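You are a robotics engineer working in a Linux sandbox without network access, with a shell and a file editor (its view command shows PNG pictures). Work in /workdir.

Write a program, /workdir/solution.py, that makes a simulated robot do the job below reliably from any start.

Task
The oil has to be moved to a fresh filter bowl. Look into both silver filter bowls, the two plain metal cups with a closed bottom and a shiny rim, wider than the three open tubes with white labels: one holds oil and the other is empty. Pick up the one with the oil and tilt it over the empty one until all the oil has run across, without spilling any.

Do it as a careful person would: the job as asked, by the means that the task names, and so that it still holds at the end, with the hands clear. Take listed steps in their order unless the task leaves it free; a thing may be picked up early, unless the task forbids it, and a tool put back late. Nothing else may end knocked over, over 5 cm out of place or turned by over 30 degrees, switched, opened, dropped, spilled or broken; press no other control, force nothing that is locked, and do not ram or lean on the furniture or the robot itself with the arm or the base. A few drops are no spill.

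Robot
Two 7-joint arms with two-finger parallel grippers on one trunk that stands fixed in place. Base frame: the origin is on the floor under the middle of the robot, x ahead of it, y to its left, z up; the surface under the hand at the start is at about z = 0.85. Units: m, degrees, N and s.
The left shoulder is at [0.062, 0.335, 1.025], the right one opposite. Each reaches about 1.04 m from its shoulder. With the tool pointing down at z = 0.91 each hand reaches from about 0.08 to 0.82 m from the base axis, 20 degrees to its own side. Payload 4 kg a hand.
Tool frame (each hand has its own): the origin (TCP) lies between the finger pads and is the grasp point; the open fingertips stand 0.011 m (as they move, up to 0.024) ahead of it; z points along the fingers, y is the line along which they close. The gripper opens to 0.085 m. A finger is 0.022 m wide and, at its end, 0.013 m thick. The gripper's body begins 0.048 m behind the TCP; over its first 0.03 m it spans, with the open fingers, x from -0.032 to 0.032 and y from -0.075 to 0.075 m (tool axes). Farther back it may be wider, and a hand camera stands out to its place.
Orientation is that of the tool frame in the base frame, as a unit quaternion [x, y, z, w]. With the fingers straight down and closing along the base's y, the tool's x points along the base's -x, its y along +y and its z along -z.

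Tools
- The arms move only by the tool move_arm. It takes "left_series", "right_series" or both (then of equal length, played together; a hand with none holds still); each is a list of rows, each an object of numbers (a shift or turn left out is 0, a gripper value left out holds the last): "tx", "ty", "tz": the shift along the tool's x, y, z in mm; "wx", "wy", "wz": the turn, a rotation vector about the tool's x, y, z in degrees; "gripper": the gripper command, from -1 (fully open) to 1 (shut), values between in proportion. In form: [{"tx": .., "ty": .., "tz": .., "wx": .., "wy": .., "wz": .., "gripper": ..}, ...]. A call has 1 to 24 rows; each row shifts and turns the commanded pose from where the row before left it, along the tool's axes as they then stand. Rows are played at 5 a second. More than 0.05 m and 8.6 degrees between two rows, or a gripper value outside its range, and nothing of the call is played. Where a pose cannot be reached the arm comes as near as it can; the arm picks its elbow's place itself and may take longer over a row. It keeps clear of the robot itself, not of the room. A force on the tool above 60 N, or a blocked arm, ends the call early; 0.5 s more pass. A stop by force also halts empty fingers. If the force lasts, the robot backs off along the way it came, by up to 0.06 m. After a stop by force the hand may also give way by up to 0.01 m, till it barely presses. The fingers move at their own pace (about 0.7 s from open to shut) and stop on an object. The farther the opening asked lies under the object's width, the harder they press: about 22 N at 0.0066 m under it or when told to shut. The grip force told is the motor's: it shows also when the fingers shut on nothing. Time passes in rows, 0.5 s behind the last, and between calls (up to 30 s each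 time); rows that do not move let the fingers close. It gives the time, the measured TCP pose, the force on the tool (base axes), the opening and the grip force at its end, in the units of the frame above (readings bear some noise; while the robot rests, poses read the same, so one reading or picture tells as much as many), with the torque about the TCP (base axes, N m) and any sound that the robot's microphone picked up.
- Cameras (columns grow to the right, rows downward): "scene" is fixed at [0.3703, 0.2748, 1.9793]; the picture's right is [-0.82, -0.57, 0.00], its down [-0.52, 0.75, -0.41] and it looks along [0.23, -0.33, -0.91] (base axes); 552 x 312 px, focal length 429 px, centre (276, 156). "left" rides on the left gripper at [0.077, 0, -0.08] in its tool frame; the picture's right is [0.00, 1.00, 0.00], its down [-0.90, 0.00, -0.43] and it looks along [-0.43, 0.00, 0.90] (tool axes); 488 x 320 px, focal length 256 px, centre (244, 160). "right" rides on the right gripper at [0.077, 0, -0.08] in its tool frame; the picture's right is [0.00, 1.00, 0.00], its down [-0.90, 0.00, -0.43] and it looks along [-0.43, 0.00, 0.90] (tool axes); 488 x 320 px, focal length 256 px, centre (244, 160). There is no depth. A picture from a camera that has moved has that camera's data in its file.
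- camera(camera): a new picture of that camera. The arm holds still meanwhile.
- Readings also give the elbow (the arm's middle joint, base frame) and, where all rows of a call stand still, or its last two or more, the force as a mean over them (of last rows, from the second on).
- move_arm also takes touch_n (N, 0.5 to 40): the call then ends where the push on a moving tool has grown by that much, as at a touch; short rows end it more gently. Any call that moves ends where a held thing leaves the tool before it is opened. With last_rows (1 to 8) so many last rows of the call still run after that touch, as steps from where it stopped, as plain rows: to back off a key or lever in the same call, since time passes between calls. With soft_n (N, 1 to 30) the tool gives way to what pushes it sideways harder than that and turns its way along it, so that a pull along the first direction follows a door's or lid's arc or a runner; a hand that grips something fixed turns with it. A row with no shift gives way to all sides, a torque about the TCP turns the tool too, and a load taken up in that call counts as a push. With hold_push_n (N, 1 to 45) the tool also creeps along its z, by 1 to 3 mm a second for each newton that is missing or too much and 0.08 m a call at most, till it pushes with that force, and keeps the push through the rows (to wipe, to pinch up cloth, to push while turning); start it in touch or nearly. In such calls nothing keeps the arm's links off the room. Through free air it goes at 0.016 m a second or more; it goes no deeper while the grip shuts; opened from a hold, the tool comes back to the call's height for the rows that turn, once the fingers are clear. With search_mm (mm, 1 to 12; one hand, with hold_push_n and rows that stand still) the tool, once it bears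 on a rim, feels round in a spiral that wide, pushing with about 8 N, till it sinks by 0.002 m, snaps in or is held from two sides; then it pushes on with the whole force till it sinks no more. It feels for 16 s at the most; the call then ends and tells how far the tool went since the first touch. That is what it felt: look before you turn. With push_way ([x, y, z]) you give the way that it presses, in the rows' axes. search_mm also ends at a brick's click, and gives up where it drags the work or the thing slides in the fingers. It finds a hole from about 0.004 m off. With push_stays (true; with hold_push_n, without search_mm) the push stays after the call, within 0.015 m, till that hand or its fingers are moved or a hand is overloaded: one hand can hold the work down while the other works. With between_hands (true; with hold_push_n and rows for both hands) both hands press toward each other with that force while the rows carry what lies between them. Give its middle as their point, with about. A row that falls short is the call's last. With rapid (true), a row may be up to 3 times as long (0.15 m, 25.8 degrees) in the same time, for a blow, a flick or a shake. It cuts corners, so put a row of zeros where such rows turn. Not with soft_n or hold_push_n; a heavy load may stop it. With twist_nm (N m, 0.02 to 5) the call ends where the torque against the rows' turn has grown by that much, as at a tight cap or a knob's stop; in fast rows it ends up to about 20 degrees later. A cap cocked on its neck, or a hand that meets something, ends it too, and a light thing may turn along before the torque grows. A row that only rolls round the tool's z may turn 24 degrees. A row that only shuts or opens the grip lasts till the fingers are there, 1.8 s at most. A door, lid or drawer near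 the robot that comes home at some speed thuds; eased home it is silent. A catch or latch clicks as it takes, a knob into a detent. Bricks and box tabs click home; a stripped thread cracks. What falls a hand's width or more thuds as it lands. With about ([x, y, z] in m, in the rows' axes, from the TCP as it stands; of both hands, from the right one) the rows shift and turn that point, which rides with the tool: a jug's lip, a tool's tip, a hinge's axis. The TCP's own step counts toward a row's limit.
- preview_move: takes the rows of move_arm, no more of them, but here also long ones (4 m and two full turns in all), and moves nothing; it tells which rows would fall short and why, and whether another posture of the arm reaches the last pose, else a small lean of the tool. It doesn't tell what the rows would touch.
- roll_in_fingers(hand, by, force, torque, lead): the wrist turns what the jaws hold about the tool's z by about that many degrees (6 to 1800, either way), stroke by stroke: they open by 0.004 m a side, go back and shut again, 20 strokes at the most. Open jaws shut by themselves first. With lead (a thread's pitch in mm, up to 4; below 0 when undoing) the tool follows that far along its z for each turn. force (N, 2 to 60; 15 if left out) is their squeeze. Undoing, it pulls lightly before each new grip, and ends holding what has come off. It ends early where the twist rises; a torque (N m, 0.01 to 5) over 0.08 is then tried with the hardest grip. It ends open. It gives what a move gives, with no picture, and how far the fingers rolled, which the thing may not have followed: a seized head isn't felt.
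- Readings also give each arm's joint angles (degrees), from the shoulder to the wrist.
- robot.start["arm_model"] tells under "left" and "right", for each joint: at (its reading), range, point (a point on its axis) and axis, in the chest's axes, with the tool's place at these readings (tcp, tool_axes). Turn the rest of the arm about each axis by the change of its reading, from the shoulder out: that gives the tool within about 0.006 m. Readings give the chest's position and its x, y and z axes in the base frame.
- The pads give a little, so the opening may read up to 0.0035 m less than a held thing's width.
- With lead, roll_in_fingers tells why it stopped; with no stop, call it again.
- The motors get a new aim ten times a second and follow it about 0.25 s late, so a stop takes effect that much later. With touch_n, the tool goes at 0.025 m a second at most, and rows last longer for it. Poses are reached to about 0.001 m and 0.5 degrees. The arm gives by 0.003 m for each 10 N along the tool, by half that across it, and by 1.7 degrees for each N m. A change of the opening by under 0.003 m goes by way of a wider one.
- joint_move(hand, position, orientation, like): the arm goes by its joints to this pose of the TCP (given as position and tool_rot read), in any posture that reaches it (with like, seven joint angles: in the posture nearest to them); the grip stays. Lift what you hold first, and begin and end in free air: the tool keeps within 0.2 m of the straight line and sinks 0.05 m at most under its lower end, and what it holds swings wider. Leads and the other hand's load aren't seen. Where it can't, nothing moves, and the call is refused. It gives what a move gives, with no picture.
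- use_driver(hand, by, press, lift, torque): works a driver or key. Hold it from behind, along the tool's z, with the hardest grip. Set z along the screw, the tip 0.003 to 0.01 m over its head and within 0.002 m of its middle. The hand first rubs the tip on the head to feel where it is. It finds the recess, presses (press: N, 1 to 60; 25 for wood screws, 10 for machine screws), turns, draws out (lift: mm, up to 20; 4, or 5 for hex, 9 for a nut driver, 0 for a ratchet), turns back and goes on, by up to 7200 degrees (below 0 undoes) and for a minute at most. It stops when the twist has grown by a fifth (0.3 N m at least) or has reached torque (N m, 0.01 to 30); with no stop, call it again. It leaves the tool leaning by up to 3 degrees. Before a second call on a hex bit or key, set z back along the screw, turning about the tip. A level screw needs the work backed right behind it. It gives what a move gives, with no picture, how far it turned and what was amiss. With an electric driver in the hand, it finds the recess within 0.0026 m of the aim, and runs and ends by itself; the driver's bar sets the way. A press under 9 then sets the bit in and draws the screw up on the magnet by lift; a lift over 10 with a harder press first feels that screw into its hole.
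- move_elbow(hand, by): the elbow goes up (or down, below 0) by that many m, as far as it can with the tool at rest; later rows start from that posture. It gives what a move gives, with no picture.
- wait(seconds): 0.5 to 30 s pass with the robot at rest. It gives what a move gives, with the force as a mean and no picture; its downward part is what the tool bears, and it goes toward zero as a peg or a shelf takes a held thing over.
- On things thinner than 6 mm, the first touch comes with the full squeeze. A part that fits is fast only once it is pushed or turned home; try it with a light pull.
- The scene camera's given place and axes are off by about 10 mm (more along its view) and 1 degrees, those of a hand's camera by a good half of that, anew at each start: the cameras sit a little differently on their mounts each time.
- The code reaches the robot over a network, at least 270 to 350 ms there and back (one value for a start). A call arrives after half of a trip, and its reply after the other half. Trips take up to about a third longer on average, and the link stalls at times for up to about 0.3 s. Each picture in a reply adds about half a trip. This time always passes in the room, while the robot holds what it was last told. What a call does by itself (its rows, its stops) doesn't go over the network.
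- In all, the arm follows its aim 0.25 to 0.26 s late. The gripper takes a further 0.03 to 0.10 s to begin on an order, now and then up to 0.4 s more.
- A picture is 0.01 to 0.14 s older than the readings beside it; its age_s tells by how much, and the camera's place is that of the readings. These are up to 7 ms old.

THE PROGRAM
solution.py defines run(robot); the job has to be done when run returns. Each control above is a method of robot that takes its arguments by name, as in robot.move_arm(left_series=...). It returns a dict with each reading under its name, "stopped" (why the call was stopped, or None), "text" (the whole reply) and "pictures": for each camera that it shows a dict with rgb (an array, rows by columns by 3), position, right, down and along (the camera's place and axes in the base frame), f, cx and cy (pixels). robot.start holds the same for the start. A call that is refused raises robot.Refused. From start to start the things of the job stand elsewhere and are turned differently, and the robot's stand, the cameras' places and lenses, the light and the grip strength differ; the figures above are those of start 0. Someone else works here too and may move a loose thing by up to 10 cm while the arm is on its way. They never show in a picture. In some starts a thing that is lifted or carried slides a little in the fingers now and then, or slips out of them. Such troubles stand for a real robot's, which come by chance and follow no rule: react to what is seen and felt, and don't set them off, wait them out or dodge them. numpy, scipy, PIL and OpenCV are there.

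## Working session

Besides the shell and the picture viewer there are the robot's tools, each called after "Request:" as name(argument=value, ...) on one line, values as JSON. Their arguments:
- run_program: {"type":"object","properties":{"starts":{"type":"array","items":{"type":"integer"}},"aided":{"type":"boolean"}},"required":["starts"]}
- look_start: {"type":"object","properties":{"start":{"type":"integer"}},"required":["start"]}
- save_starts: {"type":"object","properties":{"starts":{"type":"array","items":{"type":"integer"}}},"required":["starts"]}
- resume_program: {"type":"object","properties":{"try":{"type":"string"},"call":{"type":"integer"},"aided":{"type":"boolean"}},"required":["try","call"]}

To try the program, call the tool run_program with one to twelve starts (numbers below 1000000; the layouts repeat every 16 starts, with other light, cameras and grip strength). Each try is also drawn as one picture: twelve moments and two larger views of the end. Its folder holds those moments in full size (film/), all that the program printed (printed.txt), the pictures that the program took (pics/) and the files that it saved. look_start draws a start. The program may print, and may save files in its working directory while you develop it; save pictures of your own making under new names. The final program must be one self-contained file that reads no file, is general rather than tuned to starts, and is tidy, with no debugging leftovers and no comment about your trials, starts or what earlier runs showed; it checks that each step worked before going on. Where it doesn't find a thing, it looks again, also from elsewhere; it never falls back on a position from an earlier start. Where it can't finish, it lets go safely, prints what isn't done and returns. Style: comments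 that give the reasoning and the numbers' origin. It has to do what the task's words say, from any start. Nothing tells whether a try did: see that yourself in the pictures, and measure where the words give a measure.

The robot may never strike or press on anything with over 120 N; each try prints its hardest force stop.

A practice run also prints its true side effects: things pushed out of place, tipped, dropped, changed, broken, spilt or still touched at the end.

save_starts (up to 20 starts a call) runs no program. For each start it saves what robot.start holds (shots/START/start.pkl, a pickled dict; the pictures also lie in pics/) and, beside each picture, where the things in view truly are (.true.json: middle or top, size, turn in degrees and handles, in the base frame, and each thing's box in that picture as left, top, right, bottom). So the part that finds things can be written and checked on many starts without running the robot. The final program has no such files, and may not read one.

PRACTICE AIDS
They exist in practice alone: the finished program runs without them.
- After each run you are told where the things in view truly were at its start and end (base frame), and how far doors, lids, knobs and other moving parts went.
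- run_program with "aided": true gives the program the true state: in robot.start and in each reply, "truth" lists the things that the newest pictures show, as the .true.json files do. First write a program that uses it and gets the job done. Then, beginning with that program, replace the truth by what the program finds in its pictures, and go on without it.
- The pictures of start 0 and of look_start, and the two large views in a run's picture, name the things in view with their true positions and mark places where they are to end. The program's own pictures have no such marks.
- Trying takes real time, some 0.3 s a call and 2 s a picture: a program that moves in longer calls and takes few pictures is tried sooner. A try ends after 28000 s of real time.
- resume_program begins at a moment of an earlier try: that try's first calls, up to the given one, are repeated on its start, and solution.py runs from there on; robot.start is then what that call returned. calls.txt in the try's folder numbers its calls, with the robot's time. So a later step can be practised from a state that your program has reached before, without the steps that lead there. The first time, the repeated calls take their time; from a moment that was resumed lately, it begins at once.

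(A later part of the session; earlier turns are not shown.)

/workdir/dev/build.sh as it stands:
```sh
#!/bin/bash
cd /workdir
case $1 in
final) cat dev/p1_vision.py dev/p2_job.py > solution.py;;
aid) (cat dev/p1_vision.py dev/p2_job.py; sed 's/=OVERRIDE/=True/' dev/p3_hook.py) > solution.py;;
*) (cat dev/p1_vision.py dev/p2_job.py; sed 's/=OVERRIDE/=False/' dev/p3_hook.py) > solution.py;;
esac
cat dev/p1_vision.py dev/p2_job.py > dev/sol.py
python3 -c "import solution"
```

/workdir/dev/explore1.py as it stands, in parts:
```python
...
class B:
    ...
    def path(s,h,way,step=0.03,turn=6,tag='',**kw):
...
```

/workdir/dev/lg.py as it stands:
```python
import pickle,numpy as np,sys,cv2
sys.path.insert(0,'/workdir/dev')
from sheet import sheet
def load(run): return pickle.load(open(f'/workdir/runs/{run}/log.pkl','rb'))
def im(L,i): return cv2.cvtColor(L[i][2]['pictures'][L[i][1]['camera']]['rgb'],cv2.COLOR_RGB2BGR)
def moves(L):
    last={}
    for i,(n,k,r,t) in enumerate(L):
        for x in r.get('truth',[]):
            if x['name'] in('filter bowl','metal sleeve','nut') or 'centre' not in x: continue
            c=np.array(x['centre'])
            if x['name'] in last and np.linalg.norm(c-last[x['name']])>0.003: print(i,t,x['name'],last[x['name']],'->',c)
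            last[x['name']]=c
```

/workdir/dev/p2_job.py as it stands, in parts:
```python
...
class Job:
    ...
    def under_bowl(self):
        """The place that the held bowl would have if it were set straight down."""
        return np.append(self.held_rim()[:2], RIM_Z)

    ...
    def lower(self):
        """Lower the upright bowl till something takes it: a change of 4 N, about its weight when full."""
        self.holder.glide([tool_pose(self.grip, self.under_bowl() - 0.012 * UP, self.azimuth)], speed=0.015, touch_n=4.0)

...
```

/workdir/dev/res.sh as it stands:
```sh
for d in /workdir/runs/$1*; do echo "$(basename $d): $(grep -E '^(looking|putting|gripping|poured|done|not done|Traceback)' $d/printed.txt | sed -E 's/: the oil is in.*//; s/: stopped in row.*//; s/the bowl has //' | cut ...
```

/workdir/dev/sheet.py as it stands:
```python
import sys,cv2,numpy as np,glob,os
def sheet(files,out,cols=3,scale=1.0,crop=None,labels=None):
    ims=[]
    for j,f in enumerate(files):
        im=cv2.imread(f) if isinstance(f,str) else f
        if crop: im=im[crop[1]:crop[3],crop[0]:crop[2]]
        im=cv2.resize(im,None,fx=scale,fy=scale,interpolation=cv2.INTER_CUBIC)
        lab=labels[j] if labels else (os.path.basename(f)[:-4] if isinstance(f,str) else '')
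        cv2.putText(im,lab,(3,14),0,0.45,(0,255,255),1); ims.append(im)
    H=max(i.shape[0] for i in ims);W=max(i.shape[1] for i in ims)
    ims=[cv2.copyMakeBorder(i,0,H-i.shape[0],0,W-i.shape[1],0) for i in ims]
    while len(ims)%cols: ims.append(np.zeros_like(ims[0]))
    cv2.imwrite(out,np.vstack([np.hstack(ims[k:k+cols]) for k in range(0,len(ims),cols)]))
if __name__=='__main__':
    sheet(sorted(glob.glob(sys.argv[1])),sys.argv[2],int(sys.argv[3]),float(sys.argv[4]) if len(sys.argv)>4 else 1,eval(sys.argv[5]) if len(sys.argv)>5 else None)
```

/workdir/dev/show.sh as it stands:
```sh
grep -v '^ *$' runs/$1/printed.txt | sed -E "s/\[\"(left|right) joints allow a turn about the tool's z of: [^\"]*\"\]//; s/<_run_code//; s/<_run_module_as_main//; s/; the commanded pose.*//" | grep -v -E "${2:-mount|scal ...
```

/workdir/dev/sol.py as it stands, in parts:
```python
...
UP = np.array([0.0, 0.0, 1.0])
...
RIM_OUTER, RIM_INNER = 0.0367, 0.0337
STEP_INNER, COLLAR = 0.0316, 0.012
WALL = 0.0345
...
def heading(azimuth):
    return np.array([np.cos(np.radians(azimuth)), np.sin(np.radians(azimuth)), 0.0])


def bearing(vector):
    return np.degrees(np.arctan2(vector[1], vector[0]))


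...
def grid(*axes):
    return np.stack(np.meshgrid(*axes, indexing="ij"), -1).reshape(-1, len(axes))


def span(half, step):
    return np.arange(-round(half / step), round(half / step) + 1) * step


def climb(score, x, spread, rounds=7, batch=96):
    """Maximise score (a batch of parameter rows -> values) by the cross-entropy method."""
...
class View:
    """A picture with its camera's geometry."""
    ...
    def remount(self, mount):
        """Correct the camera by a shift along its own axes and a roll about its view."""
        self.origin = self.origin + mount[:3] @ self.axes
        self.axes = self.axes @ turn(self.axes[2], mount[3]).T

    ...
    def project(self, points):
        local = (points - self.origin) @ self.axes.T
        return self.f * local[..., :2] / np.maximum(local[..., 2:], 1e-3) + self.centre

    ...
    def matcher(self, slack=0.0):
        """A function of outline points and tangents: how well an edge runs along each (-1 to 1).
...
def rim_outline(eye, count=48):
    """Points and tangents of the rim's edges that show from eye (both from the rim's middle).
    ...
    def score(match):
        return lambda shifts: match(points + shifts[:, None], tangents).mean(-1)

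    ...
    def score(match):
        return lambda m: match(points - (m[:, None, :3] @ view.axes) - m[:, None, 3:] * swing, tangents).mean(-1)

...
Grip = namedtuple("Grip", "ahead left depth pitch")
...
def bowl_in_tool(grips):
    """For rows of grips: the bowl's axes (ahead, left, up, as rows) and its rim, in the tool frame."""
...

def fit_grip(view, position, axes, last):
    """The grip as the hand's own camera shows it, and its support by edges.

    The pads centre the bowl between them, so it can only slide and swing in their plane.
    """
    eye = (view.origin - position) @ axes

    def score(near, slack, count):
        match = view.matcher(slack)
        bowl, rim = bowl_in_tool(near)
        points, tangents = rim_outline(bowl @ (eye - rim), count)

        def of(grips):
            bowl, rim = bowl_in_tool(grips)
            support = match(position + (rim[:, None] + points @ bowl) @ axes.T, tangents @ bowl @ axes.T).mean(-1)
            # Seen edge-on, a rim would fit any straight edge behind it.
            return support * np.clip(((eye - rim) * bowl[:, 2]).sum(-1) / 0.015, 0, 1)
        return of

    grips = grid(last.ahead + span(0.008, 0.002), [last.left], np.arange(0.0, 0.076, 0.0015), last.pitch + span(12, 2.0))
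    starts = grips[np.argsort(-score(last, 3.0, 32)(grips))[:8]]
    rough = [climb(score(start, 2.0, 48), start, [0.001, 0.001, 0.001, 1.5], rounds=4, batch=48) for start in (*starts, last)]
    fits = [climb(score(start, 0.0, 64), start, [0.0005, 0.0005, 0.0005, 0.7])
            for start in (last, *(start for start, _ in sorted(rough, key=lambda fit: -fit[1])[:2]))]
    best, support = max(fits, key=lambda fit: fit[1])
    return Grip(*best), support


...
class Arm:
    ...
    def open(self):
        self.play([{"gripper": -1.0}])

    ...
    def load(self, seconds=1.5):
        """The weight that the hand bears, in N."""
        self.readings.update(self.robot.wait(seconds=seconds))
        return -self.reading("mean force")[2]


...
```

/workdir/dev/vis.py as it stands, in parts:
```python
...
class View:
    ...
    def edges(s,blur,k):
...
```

```bash
cd /workdir && cat > dev/griptest.py <<'E'
import sys,pickle,time,importlib; sys.path.insert(0,'/workdir/dev')
import numpy as np,cv2
S=importlib.import_module(sys.argv[1])
D=pickle.load(open('/workdir/dev/gripset.pkl','rb'))
part=int(sys.argv[2]); runs=sorted({d['run'] for d in D})[part::2]
res=[]; last=None; T=0
for d in D:
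    if d['run'] not in runs: continue
    if d['fresh'] or last is None: last=S.PLANNED_GRIP
    pic=dict(d['pic']); pic['rgb']=cv2.imdecode(pic['rgb'],1)
    v=S.View(pic); v.remount(d['mount']); t=time.process_time()
    g,s=S.fit_grip(v,d['p'],d['R'],last); T+=time.process_time()-t
    ax,rim=S.bowl_in_tool(g); c=rim-0.06*ax[2]
    tilt=np.degrees(np.arccos(np.clip((d['R']@ax[2])[2],-1,1)))
    res.append((d['run'],d['i'],np.array(g),s,c-d['c'],d['c'],tilt-d['tilt'],d['tilt']))
    if s>=S.SURE_RIM and (np.linalg.norm(np.subtract(g,last)[:3])>0.002 or abs(g.pitch-last.pitch)>2.5): last=g
pickle.dump(res,open(f'/tmp/gt_{sys.argv[1]}_{part}.pkl','wb')); print(len(res),T/len(res))
E
cat > dev/gripsum.py <<'E'
import sys,pickle,numpy as np
R=sorted(sum([pickle.load(open(f'/tmp/gt_{sys.argv[1]}_{p}.pkl','rb')) for p in (0,1)],[]),key=lambda r:r[:2])
E=np.array([r[4] for r in R])*1000; n=np.linalg.norm(E,axis=1); s=np.array([r[3] for r in R])
print(len(R),'mean',E.mean(0).round(1),'sd',E.std(0).round(1),'pct',np.percentile(n,[50,90,99,100]).round(1),'support',np.percentile(s,[0,1,10,50]).round(2))
C=np.array([r[5] for r in R])*1000; print('true centre range',C.min(0).round(),C.max(0).round())
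for r,e in zip(R,n):
    if e>float(sys.argv[2]) or r[3]<0.36: print(r[0],r[1],(r[2][:3]*1000).round(1),r[2][3].round(1),round(r[3],2),'err',(r[4]*1000).round(1),'true',(r[5]*1000).round(),'tilt',r[7],round(r[6]))
E
cp dev/sol.py dev/solA.py
export OMP_NUM_THREADS=1; (python3 dev/griptest.py solA 0 & python3 dev/griptest.py solA 1; wait); python3 dev/gripsum.py solA 7
```

```text
449 0.28222971441648126
525 0.2949733882152378
974 mean [1.  0.1 0.2] sd [0.8 0.7 2.8] pct [ 1.3  2.5 16.6 28. ] support [0.38 0.42 0.49 0.59]
true centre range [-47.  -2. -10.] [13.  1. 18.]
013_start4 61 [ 7.6  2.4 73. ] 13.3 0.38 err [ 1.6 -2.7 13.3] true [13.  0. -9.] tilt 45 0
013_start4 63 [19.   0.6 67.2] 8.8 0.42 err [ 2.3 -0.5 25.8] true [ 8. -0. -8.] tilt 2 3
013_start4 65 [20.   1.2 66.7] 8.4 0.42 err [ 1.7 -1.5 27.6] true [ 8.  0. -9.] tilt 0 1
013_start4 69 [15.8  1.3 59. ] 2.9 0.44 err [ 0.3 -1.6 26.2] true [ -0.   0. -10.] tilt 2 4
013_start4 71 [16.   1.  59.3] 3.0 0.47 err [-0.2 -1.1 26.3] true [  0.   0. -10.] tilt 1 4
013_start4 75 [15.3  3.1 57.7] 1.9 0.47 err [ 1.1 -2.8 24.2] true [-3. -0. -9.] tilt 0 8
013_start4 77 [15.7  2.2 57.5] 1.8 0.47 err [ 0.3 -2.2 25.5] true [ -2.   0. -10.] tilt 0 6
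013_start4 81 [15.   1.7 58.8] 2.9 0.46 err [ 1.  -1.8 24.2] true [-1.  0. -9.] tilt 0 7
013_start4 83 [19.  -0.  58.3] 2.7 0.49 err [ 0.3  0.4 28. ] true [-1. -0. -9.] tilt 0 6
013_start4 87 [17.3  1.4 58. ] 2.7 0.47 err [ 0.9 -1.3 26.9] true [-2. -0. -9.] tilt 0 7
013_start4 89 [17.8  0.2 57.5] 2.0 0.48 err [ 0.  -0.4 27.4] true [ -2.   0. -10.] tilt 0 5
```

```bash
cd /workdir && python3 - <<'E'
s=open('dev/p1_vision.py').read()
old=s[s.index("    grips = grid(last.ahead + span(0.008"):s.index("    best, support = max(fits")]
new='''    # All places between the palm and the fingertips, and from the rim down to edge-on.
    aheads, depths, pitches = np.arange(-0.016, 0.023, 0.002), np.arange(0.0, 0.078, 0.0015), last.pitch + span(12, 2.0)
    grips = grid(aheads, [last.left], depths, pitches)
    coarse = score(last, 3.0, 32)(grips)
    peaks = coarse == ndimage.maximum_filter(coarse.reshape(len(aheads), len(depths), -1), 3).ravel()
    starts = grips[peaks][np.argsort(-coarse[peaks])[:10]]
    rough = [climb(score(start, 2.0, 48), start, [0.001, 0.001, 0.001, 1.5], rounds=4, batch=48)
             for start in (*starts, last)]
    rough.sort(key=lambda fit: -fit[1])
    fits = [climb(score(start, 0.0, 64), start, [0.0005, 0.0005, 0.0005, 0.7])
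            for start in (last, *(start for start, _ in rough[:3]))]
'''
s=s.replace(old,new); open('dev/p1_vision.py','w').write(s)
E
bash dev/build.sh dev; cp dev/sol.py dev/solB.py
export OMP_NUM_THREADS=1; (python3 dev/griptest.py solB 0 & python3 dev/griptest.py solB 1; wait); python3 dev/gripsum.py solB 4.5
```

```text
449 0.5134430201336305
525 0.51548048819619
974 mean [ 1.   0.1 -0.1] sd [0.8 0.7 1.3] pct [ 1.3  2.5  3.7 35.3] support [0.38 0.42 0.5  0.59]
true centre range [-47.  -2. -10.] [13.  1. 18.]
012_start4 28 [ 1.4  0.  31.9] 11.5 0.68 err [ 6.3  0.9 -0.7] true [-34.  -1.   8.] tilt 0 1
013_start38 66 [ 2.3  1.1 64.1] 14.8 0.49 err [ 4.2 -0.8 -1.7] true [ 0. -0.  3.] tilt 125 0
013_start4 61 [25.5 -0.5 62.2] 4.7 0.42 err [-8.5  0.1 34.2] true [13.  0. -9.] tilt 45 1
```

```bash
cd /workdir && cat > /tmp/v.py <<'E'
import sys,pickle; sys.path.insert(0,'/workdir/dev')
from sol import *
from sheet import sheet
D=[d for d in pickle.load(open('/workdir/dev/gripset.pkl','rb')) if d['run']=='013_start4' and d['i'] in (26,61,63)]
ims=[]
for d in D:
    pic=dict(d['pic']); pic['rgb']=cv2.imdecode(pic['rgb'],1)
    v=View(pic); v.remount(d['mount']); position,axes=d['p'],d['R']
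    eye=(v.origin-position)@axes; print('eye',eye)
    def score(near,slack,count):
        match=v.matcher(slack); bowl,rim=bowl_in_tool(near); points,tangents=rim_outline(bowl@(eye-rim),count)
        def of(grips):
            bowl,rim=bowl_in_tool(grips)
            return match(position+(rim[:,None]+points@bowl)@axes.T,tangents@bowl@axes.T).mean(-1)
        return of
    best=[]
    for pitch in range(0,24,3):
        ax,_=bowl_in_tool([0,0,0,pitch]); g=np.append(ax@d['c']+[0,0,0.06],pitch)
        g,_=climb(score(g,2,48),g,[.001,.001,.001,1]); g,s=climb(score(g,0,64),g,[.0005,.0005,.0005,.7])
        bowl,rim=bowl_in_tool(g)
        print(d['i'],pitch,(g[:3]*1000).round(1),g[3].round(1),round(s,2),(bowl@(eye-rim)).round(4)); best.append((s,g))
    g=max(best,key=lambda b:b[0])[1]; bowl,rim=bowl_in_tool(g); e=bowl@(eye-rim)
    im=cv2.resize(pic['rgb'][...,::-1].copy(),None,fx=2,fy=2,interpolation=cv2.INTER_CUBIC)
    pts=[*rim_outline(e,64)[0]]
    for R,ds in ((RIM_OUTER,np.arange(0,0.02,0.002)),(WALL,np.arange(0.02,0.05,0.002))):
        half=np.degrees(np.arccos(R/np.hypot(*e[:2])))
        pts+=[R*heading(bearing(e)+s*half)-x*UP for s in(-1,1) for x in ds]
    for u in v.project(position+(rim+np.array(pts)@bowl)@axes.T): cv2.circle(im,tuple(((u+.5)*2).astype(int).tolist()),1,(0,0,255),-1)
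    ims.append(im)
sheet(ims,'/tmp/a.png',2)
E
python3 /tmp/v.py
```

```text
eye [ 0.07025953  0.00033944 -0.08335533]
26 0 [ 6.6 -1.5 65.2] -3.2 0.54 [-0.0937  0.0012  0.0004]
26 3 [ 8.6 -2.3 65.1] -3.6 0.57 [-0.0962  0.002  -0.0002]
26 6 [ 1.6  0.2 59.8] 11.1 0.6 [-0.0699 -0.0006  0.0251]
26 9 [ 1.6  0.2 59.8] 11.1 0.6 [-0.0699 -0.0006  0.0251]
26 12 [ 1.6  0.2 59.8] 11.1 0.6 [-0.0699 -0.0006  0.0251]
26 15 [ 1.6  0.2 59.8] 11.1 0.6 [-0.0699 -0.0005  0.0251]
26 18 [ 4.9  1.7 58.6] 11.9 0.48 [-0.072  -0.002   0.0273]
26 21 [10.1  2.6 57.5] 14.2 0.43 [-0.0737 -0.0029  0.0311]
eye [ 0.0706235   0.00145974 -0.08372265]
61 0 [-0.6 -0.8 75.8] 6.5 0.36 [-0.0746 -0.0007  0.0038]
61 3 [-5.6 -1.1 76.9] 4.5 0.32 [-0.0724 -0.0004 -0.    ]
61 6 [-2.  -0.2 75.9] 6.4 0.35 [-0.0733 -0.0013  0.0036]
61 9 [-6.8 -1.  74.7] 10.5 0.53 [-0.0627 -0.0005  0.01  ]
61 12 [-6.8 -1.  74.7] 10.5 0.53 [-0.0627 -0.0004  0.01  ]
61 15 [-6.8 -1.  74.6] 10.5 0.53 [-0.0627 -0.0004  0.01  ]
61 18 [-6.7 -1.  74.7] 10.5 0.53 [-0.0628 -0.0004  0.01  ]
61 21 [-5.5 -0.3 74.5] 10.7 0.49 [-0.0636 -0.0011  0.0105]
eye [ 0.07017721  0.00064321 -0.08376189]
63 0 [-5.9  0.3 62. ] -5.3 0.29 [-0.084  -0.001   0.0001]
63 3 [-3.5  1.3 71.1] 5.3 0.33 [-0.0735 -0.002   0.0064]
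63 6 [-6.6  4.9 71.1] 5.7 0.36 [-0.0698 -0.0056  0.0071]
63 9 [-7.3  0.1 69.6] 11.5 0.51 [-0.0607 -0.0007  0.0159]
63 12 [-7.3  0.1 69.6] 11.5 0.51 [-0.0607 -0.0007  0.0159]
63 15 [-6.1  0.  69.8] 12.2 0.48 [-0.0609 -0.0006  0.0165]
63 18 [-7.2  0.1 69.6] 11.6 0.51 [-0.0607 -0.0008  0.016 ]
63 21 [-5.9  2.4 69.2] 11.6 0.34 [-0.062  -0.003   0.0164]
```

View /tmp/a.png

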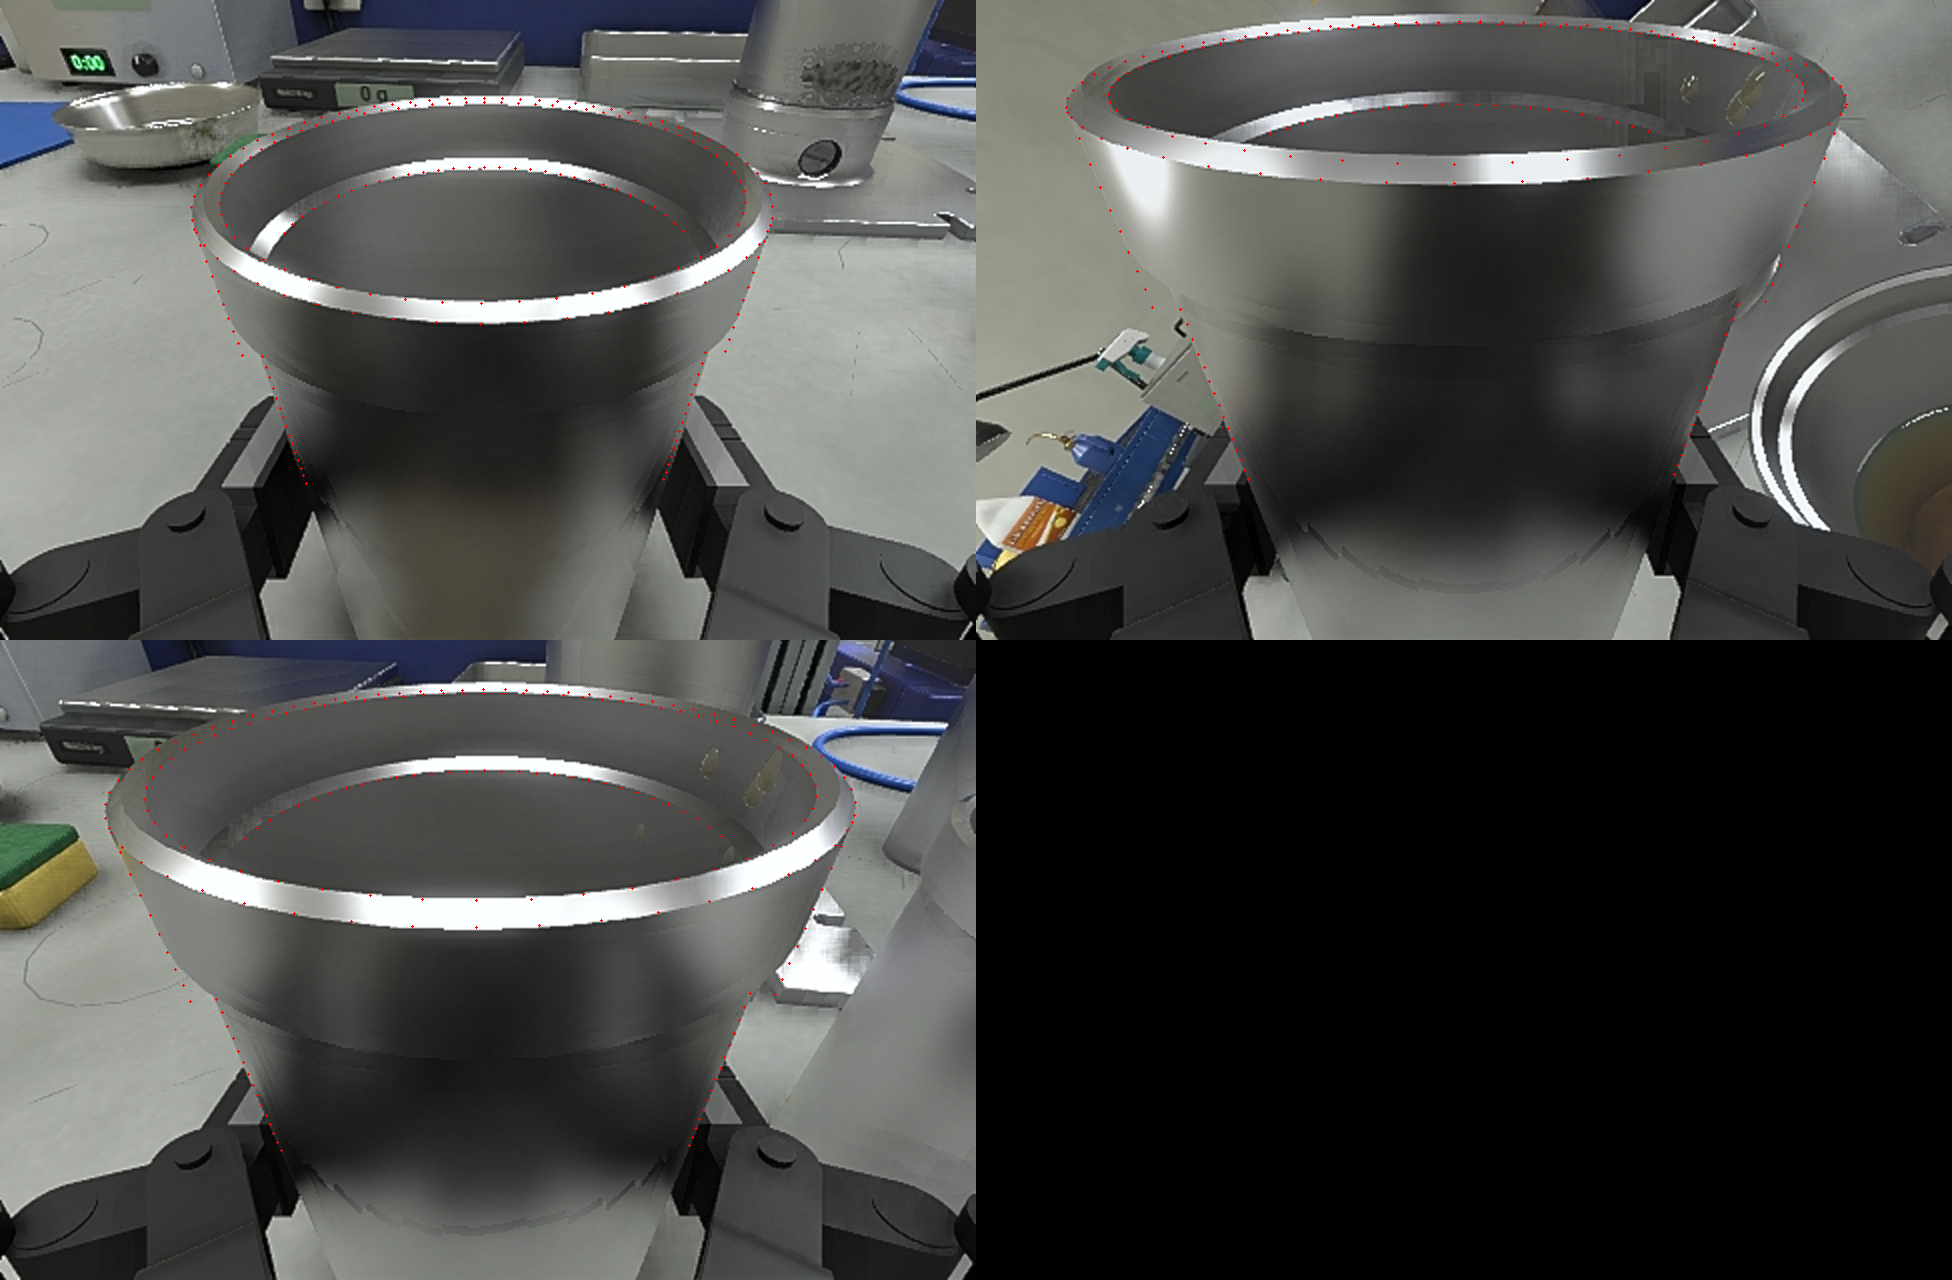

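```bash
cd /workdir && python3 - <<'E'
s=open('dev/p1_vision.py').read()
old=s[s.index("def fit_grip("):]
new='''def side_outline(eyes):
    """For rows of eyes: points on the two sides of the collar and the wall (all from the rim's middle)."""
    radii = np.repeat([RIM_OUTER, WALL], 6)
    drops = np.append(np.linspace(0.002, COLLAR, 6), np.linspace(0.02, 0.04, 6))
    half = np.arccos(np.minimum(radii / np.hypot(eyes[:, :1], eyes[:, 1:2]), 1))
    angles = np.arctan2(eyes[:, 1:2], eyes[:, :1]) + np.stack([half, -half])
    return np.hstack(np.stack([radii * np.cos(angles), radii * np.sin(angles), 0 * angles - drops], -1))


def fit_grip(view, position, axes, last):
    """The grip as the hand's own camera shows it, and its support by edges.

    The pads centre the bowl between them, so it can only slide and swing in their plane.  The
    sides are matched too: without them, the step inside would pass for a rim that is farther off.
    """
    eye = (view.origin - position) @ axes

    def score(near, slack, count):
        match = view.matcher(slack)
        bowl, rim = bowl_in_tool(near)
        points, tangents = rim_outline(bowl @ (eye - rim), count)

        def of(grips):
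            bowl, rim = bowl_in_tool(grips)
            eyes = np.einsum("nij,nj->ni", bowl, eye - rim)
            bowl, rim = bowl @ axes.T, position + rim[:, None] @ axes.T
            rims = match(rim + points @ bowl, tangents @ bowl).mean(-1)
            sides = match(rim + side_outline(eyes) @ bowl, bowl[:, 2:]).mean(-1)
            # Seen edge-on, a rim would fit any straight edge behind it.
            return 0.7 * rims * np.clip(eyes[:, 2] / 0.008, 0, 1) + 0.3 * sides
        return of

    # All places between the palm and the fingertips, from the rim down to where it is seen edge-on.
    aheads, depths = np.arange(-0.016, 0.023, 0.002), np.arange(0.0, 0.082, 0.0015)
    grips = grid(aheads, [last.left], depths, last.pitch + span(12, 2.0))
    coarse = score(last, 3.0, 32)(grips)
    peaks = coarse == ndimage.maximum_filter(coarse.reshape(len(aheads), len(depths), -1), 3).ravel()
    starts = grips[peaks][np.argsort(-coarse[peaks])[:10]]
    rough = [climb(score(start, 2.0, 48), start, [0.001, 0.001, 0.001, 1.5], rounds=4, batch=48)
             for start in (*starts, last)]
    rough.sort(key=lambda fit: -fit[1])
    fits = [climb(score(start, 0.0, 64), start, [0.0005, 0.0005, 0.0005, 0.7])
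            for start in (last, *(start for start, _ in rough[:3]))]
    best, support = max(fits, key=lambda fit: fit[1])
    return Grip(*best), support
'''
s=s.replace(old,new); open('dev/p1_vision.py','w').write(s)
E
bash dev/build.sh dev; cp dev/sol.py dev/solC.py
export OMP_NUM_THREADS=1; (python3 dev/griptest.py solC 0 & python3 dev/griptest.py solC 1; wait); python3 dev/gripsum.py solC 4
```

```text
449 0.6023984917950997
525 0.6259428280209521
974 mean [ 1.   0.1 -0.5] sd [0.8 0.7 0.6] pct [1.4 2.5 3.7 6.4] support [0.34 0.41 0.46 0.54]
true centre range [-47.  -2. -10.] [13.  1. 18.]
009_start11 46 [ 0.5 -0.  65.8] 11.0 0.48 err [ 4.3 -0.   0. ] true [ 2.  0. -1.] tilt 102 0
009_start11 49 [ 0.4  0.4 66.1] 11.0 0.53 err [ 4.4 -0.1 -0.6] true [ 2. -0. -0.] tilt 125 0
010_start19 103 [ 4.3  0.2 61.4] 11.6 0.34 err [ 1.5 -0.5  0.7] true [1. 0. 3.] tilt 88 0
012_start4 28 [ 1.4  0.  31.9] 11.5 0.65 err [ 6.3  0.9 -0.6] true [-34.  -1.   8.] tilt 0 1
013_start38 63 [ 2.2  0.4 63.8] 14.8 0.46 err [ 4.  -0.8 -1.6] true [0. 0. 3.] tilt 102 0
013_start38 66 [ 2.   1.1 64.1] 14.6 0.48 err [ 4.1 -0.9 -1.9] true [ 0. -0.  3.] tilt 125 0
```

```bash
cd /workdir && python3 - <<'E'
s=open('dev/p1_vision.py').read()
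s=s.replace("return 0.7 * rims * np.clip(eyes[:, 2] / 0.008, 0, 1) + 0.3 * sides","return 0.75 * rims * np.clip(eyes[:, 2] / 0.008, 0, 1) + 0.25 * sides")
open('dev/p1_vision.py','w').write(s)
s=open('dev/p2_job.py').read()
s=s.replace("self.under_bowl() - 0.012 * UP, self.azimuth)], speed=0.015, touch_n=4.0)","self.under_bowl() - 0.02 * UP, self.azimuth)], speed=0.015, touch_n=4.0)")
open('dev/p2_job.py','w').write(s)
E
cat > dev/p4_fake.py <<'E'

# ======== fake moves: the stored place is shifted, which equals the thing having been moved ========
_F = dict(done=False, rng=None, kind=None)
def _shift(job, which, d):
    a = _F['rng'].uniform(0, 360); v = d * heading(a)
    setattr(job, which, getattr(job, which) + v); _F['done'] = True
    print('FAKE', _F['kind'], which, v.round(3))
def _wrap(name, kind, which, d, nth=1):
    f = getattr(Job, name); cnt = [0]
    def g(job, *a, **k):
        if _F['rng'] is None:
            seed = int(np.asarray(job.robot.start['pictures']['scene']['rgb']).sum()); _F['rng'] = np.random.default_rng(seed); _F['kind'] = KINDS[seed % len(KINDS)]
        if _F['kind'] == kind and not _F['done']:
            cnt[0] += 1
            if cnt[0] == nth: _shift(job, which, d)
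        return f(job, *a, **k)
    setattr(Job, name, g)
KINDS = 'abcde'
_wrap('pick_up', 'a', 'source', 0.1)
_wrap('pick_up', 'b', 'target', 0.1)
_wrap('check_target', 'c', 'target', 0.1, 3)
_wrap('check_aim', 'd', 'target', 0.06, 1)
_wrap('check_aim', 'e', 'target', 0.02, 1)
E
bash dev/build.sh dev; cat dev/p4_fake.py >> solution.py; python3 -c "import solution"; cp dev/sol.py dev/solC.py
export OMP_NUM_THREADS=1; (python3 dev/griptest.py solC 0 & python3 dev/griptest.py solC 1; wait); python3 dev/gripsum.py solC 4
```

```text
449 0.696197683587974
525 0.6697093556800003
974 mean [ 1.   0.1 -0.5] sd [0.8 0.7 0.6] pct [1.3 2.5 3.7 6.4] support [0.34 0.42 0.47 0.54]
true centre range [-47.  -2. -10.] [13.  1. 18.]
009_start11 46 [ 0.6 -0.  65.9] 11.1 0.48 err [ 4.3 -0.   0.1] true [ 2.  0. -1.] tilt 102 0
009_start11 49 [ 0.4  0.4 66.1] 11.0 0.52 err [ 4.3 -0.1 -0.5] true [ 2. -0. -0.] tilt 125 0
009_start14 45 [-2.2 -1.1 52.4] 13.7 0.34 err [ 3.   0.8 -3.2] true [-11.   0.   3.] tilt 66 0
010_start19 103 [ 3.9  0.1 60.9] 11.0 0.34 err [ 0.9 -0.4  0.5] true [1. 0. 3.] tilt 88 0
012_start4 28 [ 1.3  0.  31.9] 11.5 0.65 err [ 6.3  0.9 -0.7] true [-34.  -1.   8.] tilt 0 1
013_start38 63 [ 2.3  0.4 63.8] 14.9 0.46 err [ 4.1 -0.8 -1.4] true [0. 0. 3.] tilt 102 0
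013_start38 66 [ 2.1  1.1 64.1] 14.7 0.48 err [ 4.1 -0.9 -1.9] true [ 0. -0.  3.] tilt 125 0
```

Request:
run_program(starts=[4,41,42,43,44,45,47,48,49,50], aided=true)

```text
start 4: the program ran to its end; ended at 196 s after 84 calls; force stops 0; side effects: none; picture: runs/014_start4/film.png
truly, at the start (base frame, m): filter bowl middle [0.629, -0.073, 0.91], turned 138.0 degrees; filter bowl middle [0.559, -0.365, 0.91], turned -64.0 degrees
truly, at the end (base frame, m): filter bowl middle [0.629, -0.073, 0.91], turned 142.0 degrees; filter bowl middle [0.559, -0.365, 0.91], turned -64.0 degrees
truly, parts that move: tare key slides from 0 (shut) to 2 (open) mm: -0 at the start, -0 to -0 on the way, -0 at the end

start 41: the program ran to its end; ended at 205 s after 83 calls; force stops 0; side effects: none; picture: runs/014_start41/film.png
truly, at the start (base frame, m): filter bowl middle [0.918, 0.182, 0.91], turned -31.0 degrees; filter bowl middle [0.57, -0.116, 0.91], turned 22.0 degrees
truly, at the end (base frame, m): filter bowl middle [0.919, 0.183, 0.91], turned -35.0 degrees; filter bowl middle [0.57, -0.116, 0.91], turned 22.0 degrees; sponge middle [0.917, -0.04, 0.866]; nut middle [1.039, 0.008, 0.868], turned -95.0 degrees; nut middle [1.066, 0.035, 0.868], turned -135.0 degrees; filter housing middle [0.757, -0.382, 0.995], turned -131.0 degrees; steel parts dish middle [1.059, 0.016, 0.871], turned -135.0 degrees; nut middle [1.066, 0.007, 0.868], turned -115.0 degrees
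truly, parts that move: tare key slides from 0 (shut) to 2 (open) mm: -0 at the start, -0 to -0 on the way, -0 at the end

start 42: the program ran to its end; ended at 307 s after 134 calls; force stops 0; side effects: none; picture: runs/014_start42/film.png
truly, at the start (base frame, m): filter bowl middle [0.795, 0.212, 0.91], turned 35.0 degrees; filter bowl middle [0.536, -0.042, 0.91], turned -134.0 degrees
truly, at the end (base frame, m): filter bowl middle [0.794, 0.212, 0.91], turned 34.0 degrees; filter bowl middle [0.536, -0.042, 0.91], turned -134.0 degrees; sponge middle [0.856, 0.021, 0.866]
truly, parts that move: sander trigger turns from 0 (shut) to 6 (open) degrees: -0 at the start, -0 to -0 on the way, -0 at the end; tare key slides from 0 (shut) to 2 (open) mm: -0 at the start, -0 to -0 on the way, -0 at the end

start 43: the program ran to its end; ended at 199 s after 77 calls; force stops 0; side effects: none; picture: runs/014_start43/film.png
truly, at the start (base frame, m): filter bowl middle [0.951, 0.241, 0.91], turned -146.0 degrees; filter bowl middle [0.668, -0.018, 0.91], turned -39.0 degrees
truly, at the end (base frame, m): filter bowl middle [0.951, 0.242, 0.91], turned -146.0 degrees; filter bowl middle [0.668, -0.018, 0.91], turned -39.0 degrees; filter housing middle [0.721, -0.346, 0.995], turned -131.0 degrees
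truly, parts that move: ultrasonic bath power button slides from 0 (shut) to 2 (open) mm: -0 at the start, -0 to -0 on the way, -0 at the end; ultrasonic bath timer knob turns from 0 (shut) to 270 (open) degrees: 0 at the start, 0 to 0 on the way, 0 at the end; tare key slides from 0 (shut) to 2 (open) mm: -0 at the start, -0 to -0 on the way, -0 at the end

start 44: the program ran to its end; ended at 198 s after 79 calls; force stops 0; side effects: none; picture: runs/014_start44/film.png
truly, at the start (base frame, m): filter bowl middle [0.691, 0.122, 0.91], turned 135.0 degrees; filter bowl middle [0.431, -0.159, 0.91], turned 29.0 degrees
truly, at the end (base frame, m): filter bowl middle [0.692, 0.122, 0.91], turned 134.0 degrees; filter bowl middle [0.431, -0.159, 0.91], turned 29.0 degrees; metal sleeve middle [0.534, -0.442, 0.905], turned -123.0 degrees
truly, parts that move: sander trigger turns from 0 (shut) to 6 (open) degrees: -0 at the start, -0 to -0 on the way, -0 at the end

start 45: the program ran to its end; ended at 165 s after 69 calls; force stops 0; side effects: none; picture: runs/014_start45/film.png
truly, at the start (base frame, m): filter bowl middle [0.702, 0.048, 0.91], turned 166.0 degrees; filter bowl middle [0.61, -0.122, 0.91], turned -104.0 degrees
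truly, at the end (base frame, m): filter bowl middle [0.7, 0.046, 0.91], turned 159.0 degrees; filter bowl middle [0.61, -0.122, 0.91], turned -104.0 degrees; filter housing middle [0.792, -0.346, 0.995], turned -131.0 degrees; metal sleeve middle [0.605, -0.442, 0.905], turned -123.0 degrees
truly, parts that move: tare key slides from 0 (shut) to 2 (open) mm: -0 at the start, -0 to -0 on the way, -0 at the end

start 47: the program ran to its end; ended at 228 s after 87 calls; force stops 0; side effects: none; picture: runs/014_start47/film.png
truly, at the start (base frame, m): filter bowl middle [0.933, 0.192, 0.91], turned -151.0 degrees; filter bowl middle [0.501, -0.107, 0.91], turned -66.0 degrees
truly, at the end (base frame, m): filter bowl middle [0.934, 0.191, 0.91], turned -150.0 degrees; filter bowl middle [0.501, -0.107, 0.91], turned -66.0 degrees; sponge middle [0.885, -0.008, 0.866]; nut middle [1.007, 0.04, 0.868], turned -95.0 degrees; nut middle [1.034, 0.066, 0.868], turned -135.0 degrees; steel parts dish middle [1.027, 0.048, 0.871], turned -135.0 degrees; nut middle [1.034, 0.039, 0.868], turned -115.0 degrees; metal sleeve middle [0.534, -0.442, 0.905], turned -123.0 degrees; filter housing middle [0.721, -0.346, 0.995], turned -131.0 degrees
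truly, parts that move: tare key slides from 0 (shut) to 2 (open) mm: -0 at the start, -0 to -0 on the way, -0 at the end; ultrasonic bath power button slides from 0 (shut) to 2 (open) mm: -0 at the start, -0 to -0 on the way, -0 at the end; ultrasonic bath timer knob turns from 0 (shut) to 270 (open) degrees: 0 at the start, 0 to 0 on the way, 0 at the end

start 48: the program ran to its end; ended at 216 s after 88 calls; force stops 0; side effects: none; picture: runs/014_start48/film.png
truly, at the start (base frame, m): filter bowl middle [0.909, 0.235, 0.91], turned 160.0 degrees; filter bowl middle [0.506, -0.147, 0.91], turned -90.0 degrees
truly, at the end (base frame, m): filter bowl middle [0.909, 0.233, 0.91], turned 159.0 degrees; filter bowl middle [0.506, -0.147, 0.91], turned -90.0 degrees; metal sleeve middle [0.534, -0.442, 0.905], turned -123.0 degrees; filter housing middle [0.721, -0.346, 0.995], turned -131.0 degrees
truly, parts that move: ultrasonic bath power button slides from 0 (shut) to 2 (open) mm: -0 at the start, -0 to -0 on the way, -0 at the end; ultrasonic bath timer knob turns from 0 (shut) to 270 (open) degrees: 0 at the start, 0 to 0 on the way, 0 at the end; tare key slides from 0 (shut) to 2 (open) mm: -0 at the start, -0 to -0 on the way, -0 at the end

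start 49: the program ran to its end; ended at 283 s after 125 calls; force stops 0; side effects: none; picture: runs/014_start49/film.png
truly, at the start (base frame, m): filter bowl middle [0.753, 0.067, 0.91], turned -14.0 degrees; filter bowl middle [0.646, -0.103, 0.91], turned -90.0 degrees
truly, at the end (base frame, m): filter bowl middle [0.752, 0.067, 0.91], turned -20.0 degrees; filter bowl middle [0.646, -0.103, 0.91], turned -90.0 degrees; filter housing middle [0.757, -0.382, 0.995], turned -131.0 degrees
truly, parts that move: tare key slides from 0 (shut) to 2 (open) mm: -0 at the start, -0 to -0 on the way, -0 at the end

start 50: the program ran to its end; ended at 219 s after 88 calls; force stops 0; side effects: none; picture: runs/014_start50/film.png
truly, at the start (base frame, m): filter bowl middle [0.916, 0.249, 0.91], turned 113.0 degrees; filter bowl middle [0.528, -0.11, 0.91], turned -115.0 degrees
truly, at the end (base frame, m): filter bowl middle [0.917, 0.251, 0.91], turned 117.0 degrees; filter bowl middle [0.528, -0.11, 0.91], turned -115.0 degrees; sponge middle [0.905, -0.028, 0.866]
truly, parts that move: tare key slides from 0 (shut) to 2 (open) mm: -0 at the start, -0 to -0 on the way, -0 at the end
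```

```bash
cd /workdir && sed -i 's/\^(looking|/^(FAKE|looking|/' dev/res.sh && bash dev/res.sh 014_; cat dev/lip.py | head -30; python3 dev/lip.py $(ls runs | grep 014_) 2>&1 | tail -40
```

```text
014_start4: FAKE b target [0.1   0.006 0.   ]|poured 1.7 N of oil|done|
014_start41: FAKE c target [-0.086 -0.051  0.   ]|poured 1.9 N of oil|done|
014_start42: FAKE d target [-0.01  -0.059  0.   ]|looking again: the bowl to be filled is not under the lip|poured 2.0 N of oil|done|
014_start43: FAKE a source [-0.061 -0.079  0.   ]|poured 1.8 N of oil|done|
014_start44: FAKE e target [-0.017 -0.01   0.   ]|poured 1.7 N of oil|done|
014_start45: FAKE a source [-0.099 -0.015  0.   ]|poured 1.7 N of oil|done|
014_start47: FAKE b target [0.058 0.082 0.   ]|poured 1.9 N of oil|done|
014_start48: FAKE b target [-0.014 -0.099  0.   ]|poured 1.9 N of oil|done|
014_start49: gripping anew: slid by 0.026 m|FAKE d target [-0.023  0.055  0.   ]|looking again: the bowl to be filled is not under the lip|poured 1.6 N of oil|done|
014_start50: FAKE b target [-0.017  0.099  0.   ]|poured 1.7 N of oil|done|
import sys; sys.path.insert(0,'/workdir/dev')
from lg import *
from sol import *
for run in sys.argv[1:]:
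    L=load(run); out=[]; tgt=None; q=None; fmax=0
    for i,(n,k,r,t) in enumerate(L):
        B=[x for x in r.get('truth',[]) if x['name']=='filter bowl']
        up=[x for x in B if x['tilt']<3 and abs(x['centre'][2]-0.91)<0.002]
        if 'tilt_to<pour' in t:
            h='right' if 'right_series' in k else 'left'
            held=[x for x in B if x['tilt']>20]
            if up: tgt=np.array(up[0]['centre'])+[0,0,.06]
            if not held or tgt is None: continue
            R=Rotation.from_quat(r[h+'_tool_rot']).as_matrix(); ax=R@facing(0,10.5)[2]
            tw=ax*[1,1,0]; tw/=np.linalg.norm(tw); dn=-UP+ax*ax[2]; dn/=np.linalg.norm(dn)
            lip=np.array(held[0]['centre'])+0.06*ax+RIM_OUTER*dn-tgt
            out.append(f"{held[0]['tilt']}:({1000*lip@tw:.0f},{1000*lip@np.cross(UP,tw):.0f},{1000*lip[2]:.0f})")
            q=np.round(r[h+'_joint angles']).astype(int).tolist(); fmax=max(fmax,r[h+'_ft_force'][2]); el=np.round(r[h+'_elbow'],2)
    print(run[4:],*out,'q',q,'Fz',fmax)
start4 45:(-5,5,74) 55:(-6,3,63) 66:(-9,2,54) 77:(-7,3,40) 88:(-8,2,26) 103:(-8,1,27) 125:(-8,1,29) q [88, 66, 47, 76, -63, -38, 135] Fz 0
start41 45:(-11,-1,72) 55:(-8,0,62) 65:(-9,-1,52) 77:(-8,1,35) 88:(-7,-0,28) 102:(-8,1,30) 124:(-6,-1,31) q [68, 49, 42, 123, -2, -78, 95] Fz 0
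start42 45:(-7,0,74) 45:(-9,0,76) 55:(-4,2,64) 66:(-6,2,53) 77:(-5,3,33) 88:(-7,-2,28) 103:(-6,4,29) 102:(-6,1,28) 125:(-8,-0,29) q [65, 47, 42, 136, -1, -90, 95] Fz 0
start43 45:(-7,-0,75) 55:(-8,1,62) 66:(-7,0,54) 77:(-9,1,33) 87:(-8,1,28) 102:(-7,0,27) 125:(-7,0,30) q [43, 49, 35, 115, 14, -82, 95] Fz 0
start44 45:(-8,-4,75) 55:(-2,-9,65) 66:(-6,-2,54) 77:(-5,-1,36) 88:(-5,-2,28) 102:(-6,1,29) 125:(-5,-1,32) q [85, 43, 29, 132, -29, -79, 112] Fz 0
start45 45:(-8,-4,75) 55:(-4,-1,63) 66:(-6,-0,53) 77:(-6,-0,34) 88:(-6,1,28) 103:(-7,-1,28) 125:(-4,-0,30) q [78, 53, 46, 114, -28, -60, 103] Fz 0
start47 45:(-8,0,75) 55:(-7,-1,63) 66:(-7,1,55) 77:(-6,-1,45) 88:(-8,-1,26) 102:(-7,2,25) 125:(-7,-1,29) q [61, 45, 33, 132, 7, -92, 101] Fz 0
start48 45:(-8,0,74) 55:(-6,-1,63) 66:(-7,-1,53) 77:(-7,-1,36) 88:(-7,-0,26) 102:(-7,0,28) 125:(-6,-2,28) q [76, 48, 39, 127, -10, -80, 99] Fz 0
start49 45:(-8,-4,74) 55:(-41,-51,62) 45:(-6,-3,74) 55:(-7,-0,61) 66:(-6,-0,53) 77:(-7,0,31) 88:(-7,0,27) 102:(-7,1,27) 124:(-8,1,28) q [68, 52, 41, 113, -18, -64, 102] Fz 0
start50 45:(-4,-3,76) 55:(-6,-0,62) 67:(-6,2,53) 77:(-6,0,40) 88:(-6,0,29) 102:(-4,0,28) 125:(-5,0,29) q [66, 46, 37, 129, -1, -85, 99] Fz 0
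```

```bash
cd /workdir && bash dev/show.sh 014_start49 | grep -A14 FAKE | cut -c1-200; bash dev/show.sh 014_start49 xxxx | grep -A8 FAKE | cut -c1-200;  bash dev/show.sh 014_start44 xxxx | grep -A14 FAKE | cut -c1-200; bash dev/show.sh 014_start42 xxxx | grep -A8 FAKE | cut -c1-200
```

```text
FAKE d target [-0.023  0.055  0.   ]
[47] cam left look<measure_grip<check_grip truth [([0.684, -0.038, 1.028], 45), ([0.646, -0.103, 0.91], 0)]
     grip [ 2.3 -0.3 60.6] 9.5 0.57
[48] 105.9 tilt_to<pour left [0.659, 0.0188, 1.0287] q[45, 39, 20, 122, -6, -62, 45] F[0.1, 0.2, -4.5] w0.0711   
[49] cam left look<measure_grip<check_grip truth [([0.662, 0.018, 1.029], 55), ([0.646, -0.103, 0.91], 0)]
     grip [ 2.6 -0.3 60.7] 9.6 0.53
[50] cam left look<measure_grip<tilt_back truth [([0.662, 0.018, 1.029], 55), ([0.646, -0.103, 0.91], 0)]
     grip [ 2.5 -0.2 60.6] 9.6 0.53
[51] 111.3 tilt_to<tilt_back<check_aim left [0.6593, 0.0183, 1.0285] q[42, 38, 16, 122, -4, -61, 37] F[-0.2, -1.0, -4.4] w0.0711   
[52] cam left look<measure_grip<tilt_back truth [([0.662, 0.017, 1.028], 45), ([0.646, -0.103, 0.91], 0)]
     grip [ 2.8 -0.3 60.7] 9.6 0.54
[53] 116.9 tilt_back<check_aim<pour left [0.6833, 0.0609, 1.06] q[16, 32, -1, 118, 19, -51, -10] F[-0.5, 0.0, -4.8] w0.0711   
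[54] cam right look<watch_target<check_aim truth [([0.686, 0.059, 1.059], 0), ([0.646, -0.103, 0.91], 0)]
     rim err [-4.6  1.   0. ] 0.47 slack 0.006
looking again: the bowl to be filled is not under the lip
FAKE d target [-0.023  0.055  0.   ]
[47] cam left look<measure_grip<check_grip truth [([0.684, -0.038, 1.028], 45), ([0.646, -0.103, 0.91], 0)]
     grip [ 2.3 -0.3 60.6] 9.5 0.57
[48] 105.9 tilt_to<pour left [0.659, 0.0188, 1.0287] q[45, 39, 20, 122, -6, -62, 45] F[0.1, 0.2, -4.5] w0.0711   
[49] cam left look<measure_grip<check_grip truth [([0.662, 0.018, 1.029], 55), ([0.646, -0.103, 0.91], 0)]
     grip [ 2.6 -0.3 60.7] 9.6 0.53
     rim other [ 0.63  -0.036  0.97 ] 0.08
[50] cam left look<measure_grip<tilt_back truth [([0.662, 0.018, 1.029], 55), ([0.646, -0.103, 0.91], 0)]
     grip [ 2.5 -0.2 60.6] 9.6 0.53
FAKE e target [-0.017 -0.01   0.   ]
[42] cam left look<measure_grip<check_grip truth [([0.483, -0.102, 1.028], 45), ([0.431, -0.159, 0.91], 0)]
     grip [ 2.8 -1.3 60.7] 10.2 0.55
     rim err [-9.6  2.5  0. ] 0.43 slack 0.012
[43] 101.1 tilt_to<pour left [0.4721, -0.0987, 1.0299] q[64, 35, 9, 135, -23, -72, 55] F[0.4, 0.2, -4.3] w0.0707   
[44] cam left look<measure_grip<check_grip truth [([0.474, -0.101, 1.03], 55), ([0.431, -0.159, 0.91], 0)]
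     grip [ 2.5 -1.4 60.6] 10.1 0.49
     rim err [-1.5 -0.5  0. ] 0.61 slack 0.012
[45] 107.3 tilt_to<pour left [0.4797, -0.1013, 1.0325] q[67, 37, 12, 134, -23, -74, 63] F[0.2, 0.9, -4.2] w0.0707   
[46] cam left look<measure_grip<check_grip truth [([0.482, -0.103, 1.033], 66), ([0.431, -0.159, 0.91], 0)]
     grip [ 2.7 -1.8 60.3] 10.2 0.47
     rim err [-1.5  0.1  0. ] 0.55 slack 0.012
[47] 113.1 tilt_to<pour left [0.4778, -0.1041, 1.0276] q[70, 39, 15, 133, -25, -76, 72] F[0.3, 0.2, -4.4] w0.0707   
[48] cam left look<measure_grip<check_grip truth [([0.48, -0.106, 1.028], 77), ([0.431, -0.159, 0.91], 0)]
     grip [ 2.4 -1.4 60.8] 9.9 0.46
FAKE d target [-0.01  -0.059  0.   ]
[42] cam left look<measure_grip<check_grip truth [([0.589, 0.012, 1.028], 45), ([0.536, -0.042, 0.91], 0)]
     grip [ 3.1 -0.7 61.4] 10.5 0.57
     rim other [ 0.541 -0.113  0.97 ] 0.14
[43] cam left look<measure_grip<tilt_back truth [([0.589, 0.012, 1.028], 45), ([0.536, -0.042, 0.91], 0)]
     grip [ 3.  -0.7 61.4] 10.4 0.57
[44] 97.6 tilt_back<check_aim<pour left [0.6108, -0.0081, 1.0596] q[24, 30, 4, 123, 27, -56, -14] F[0.0, 0.3, -4.8] w0.0715   
[45] cam right look<watch_target<check_aim truth [([0.613, -0.01, 1.059], 0), ([0.536, -0.042, 0.91], 0)]
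     rim err [5.5 0.4 0. ] 0.51 slack 0.006
```

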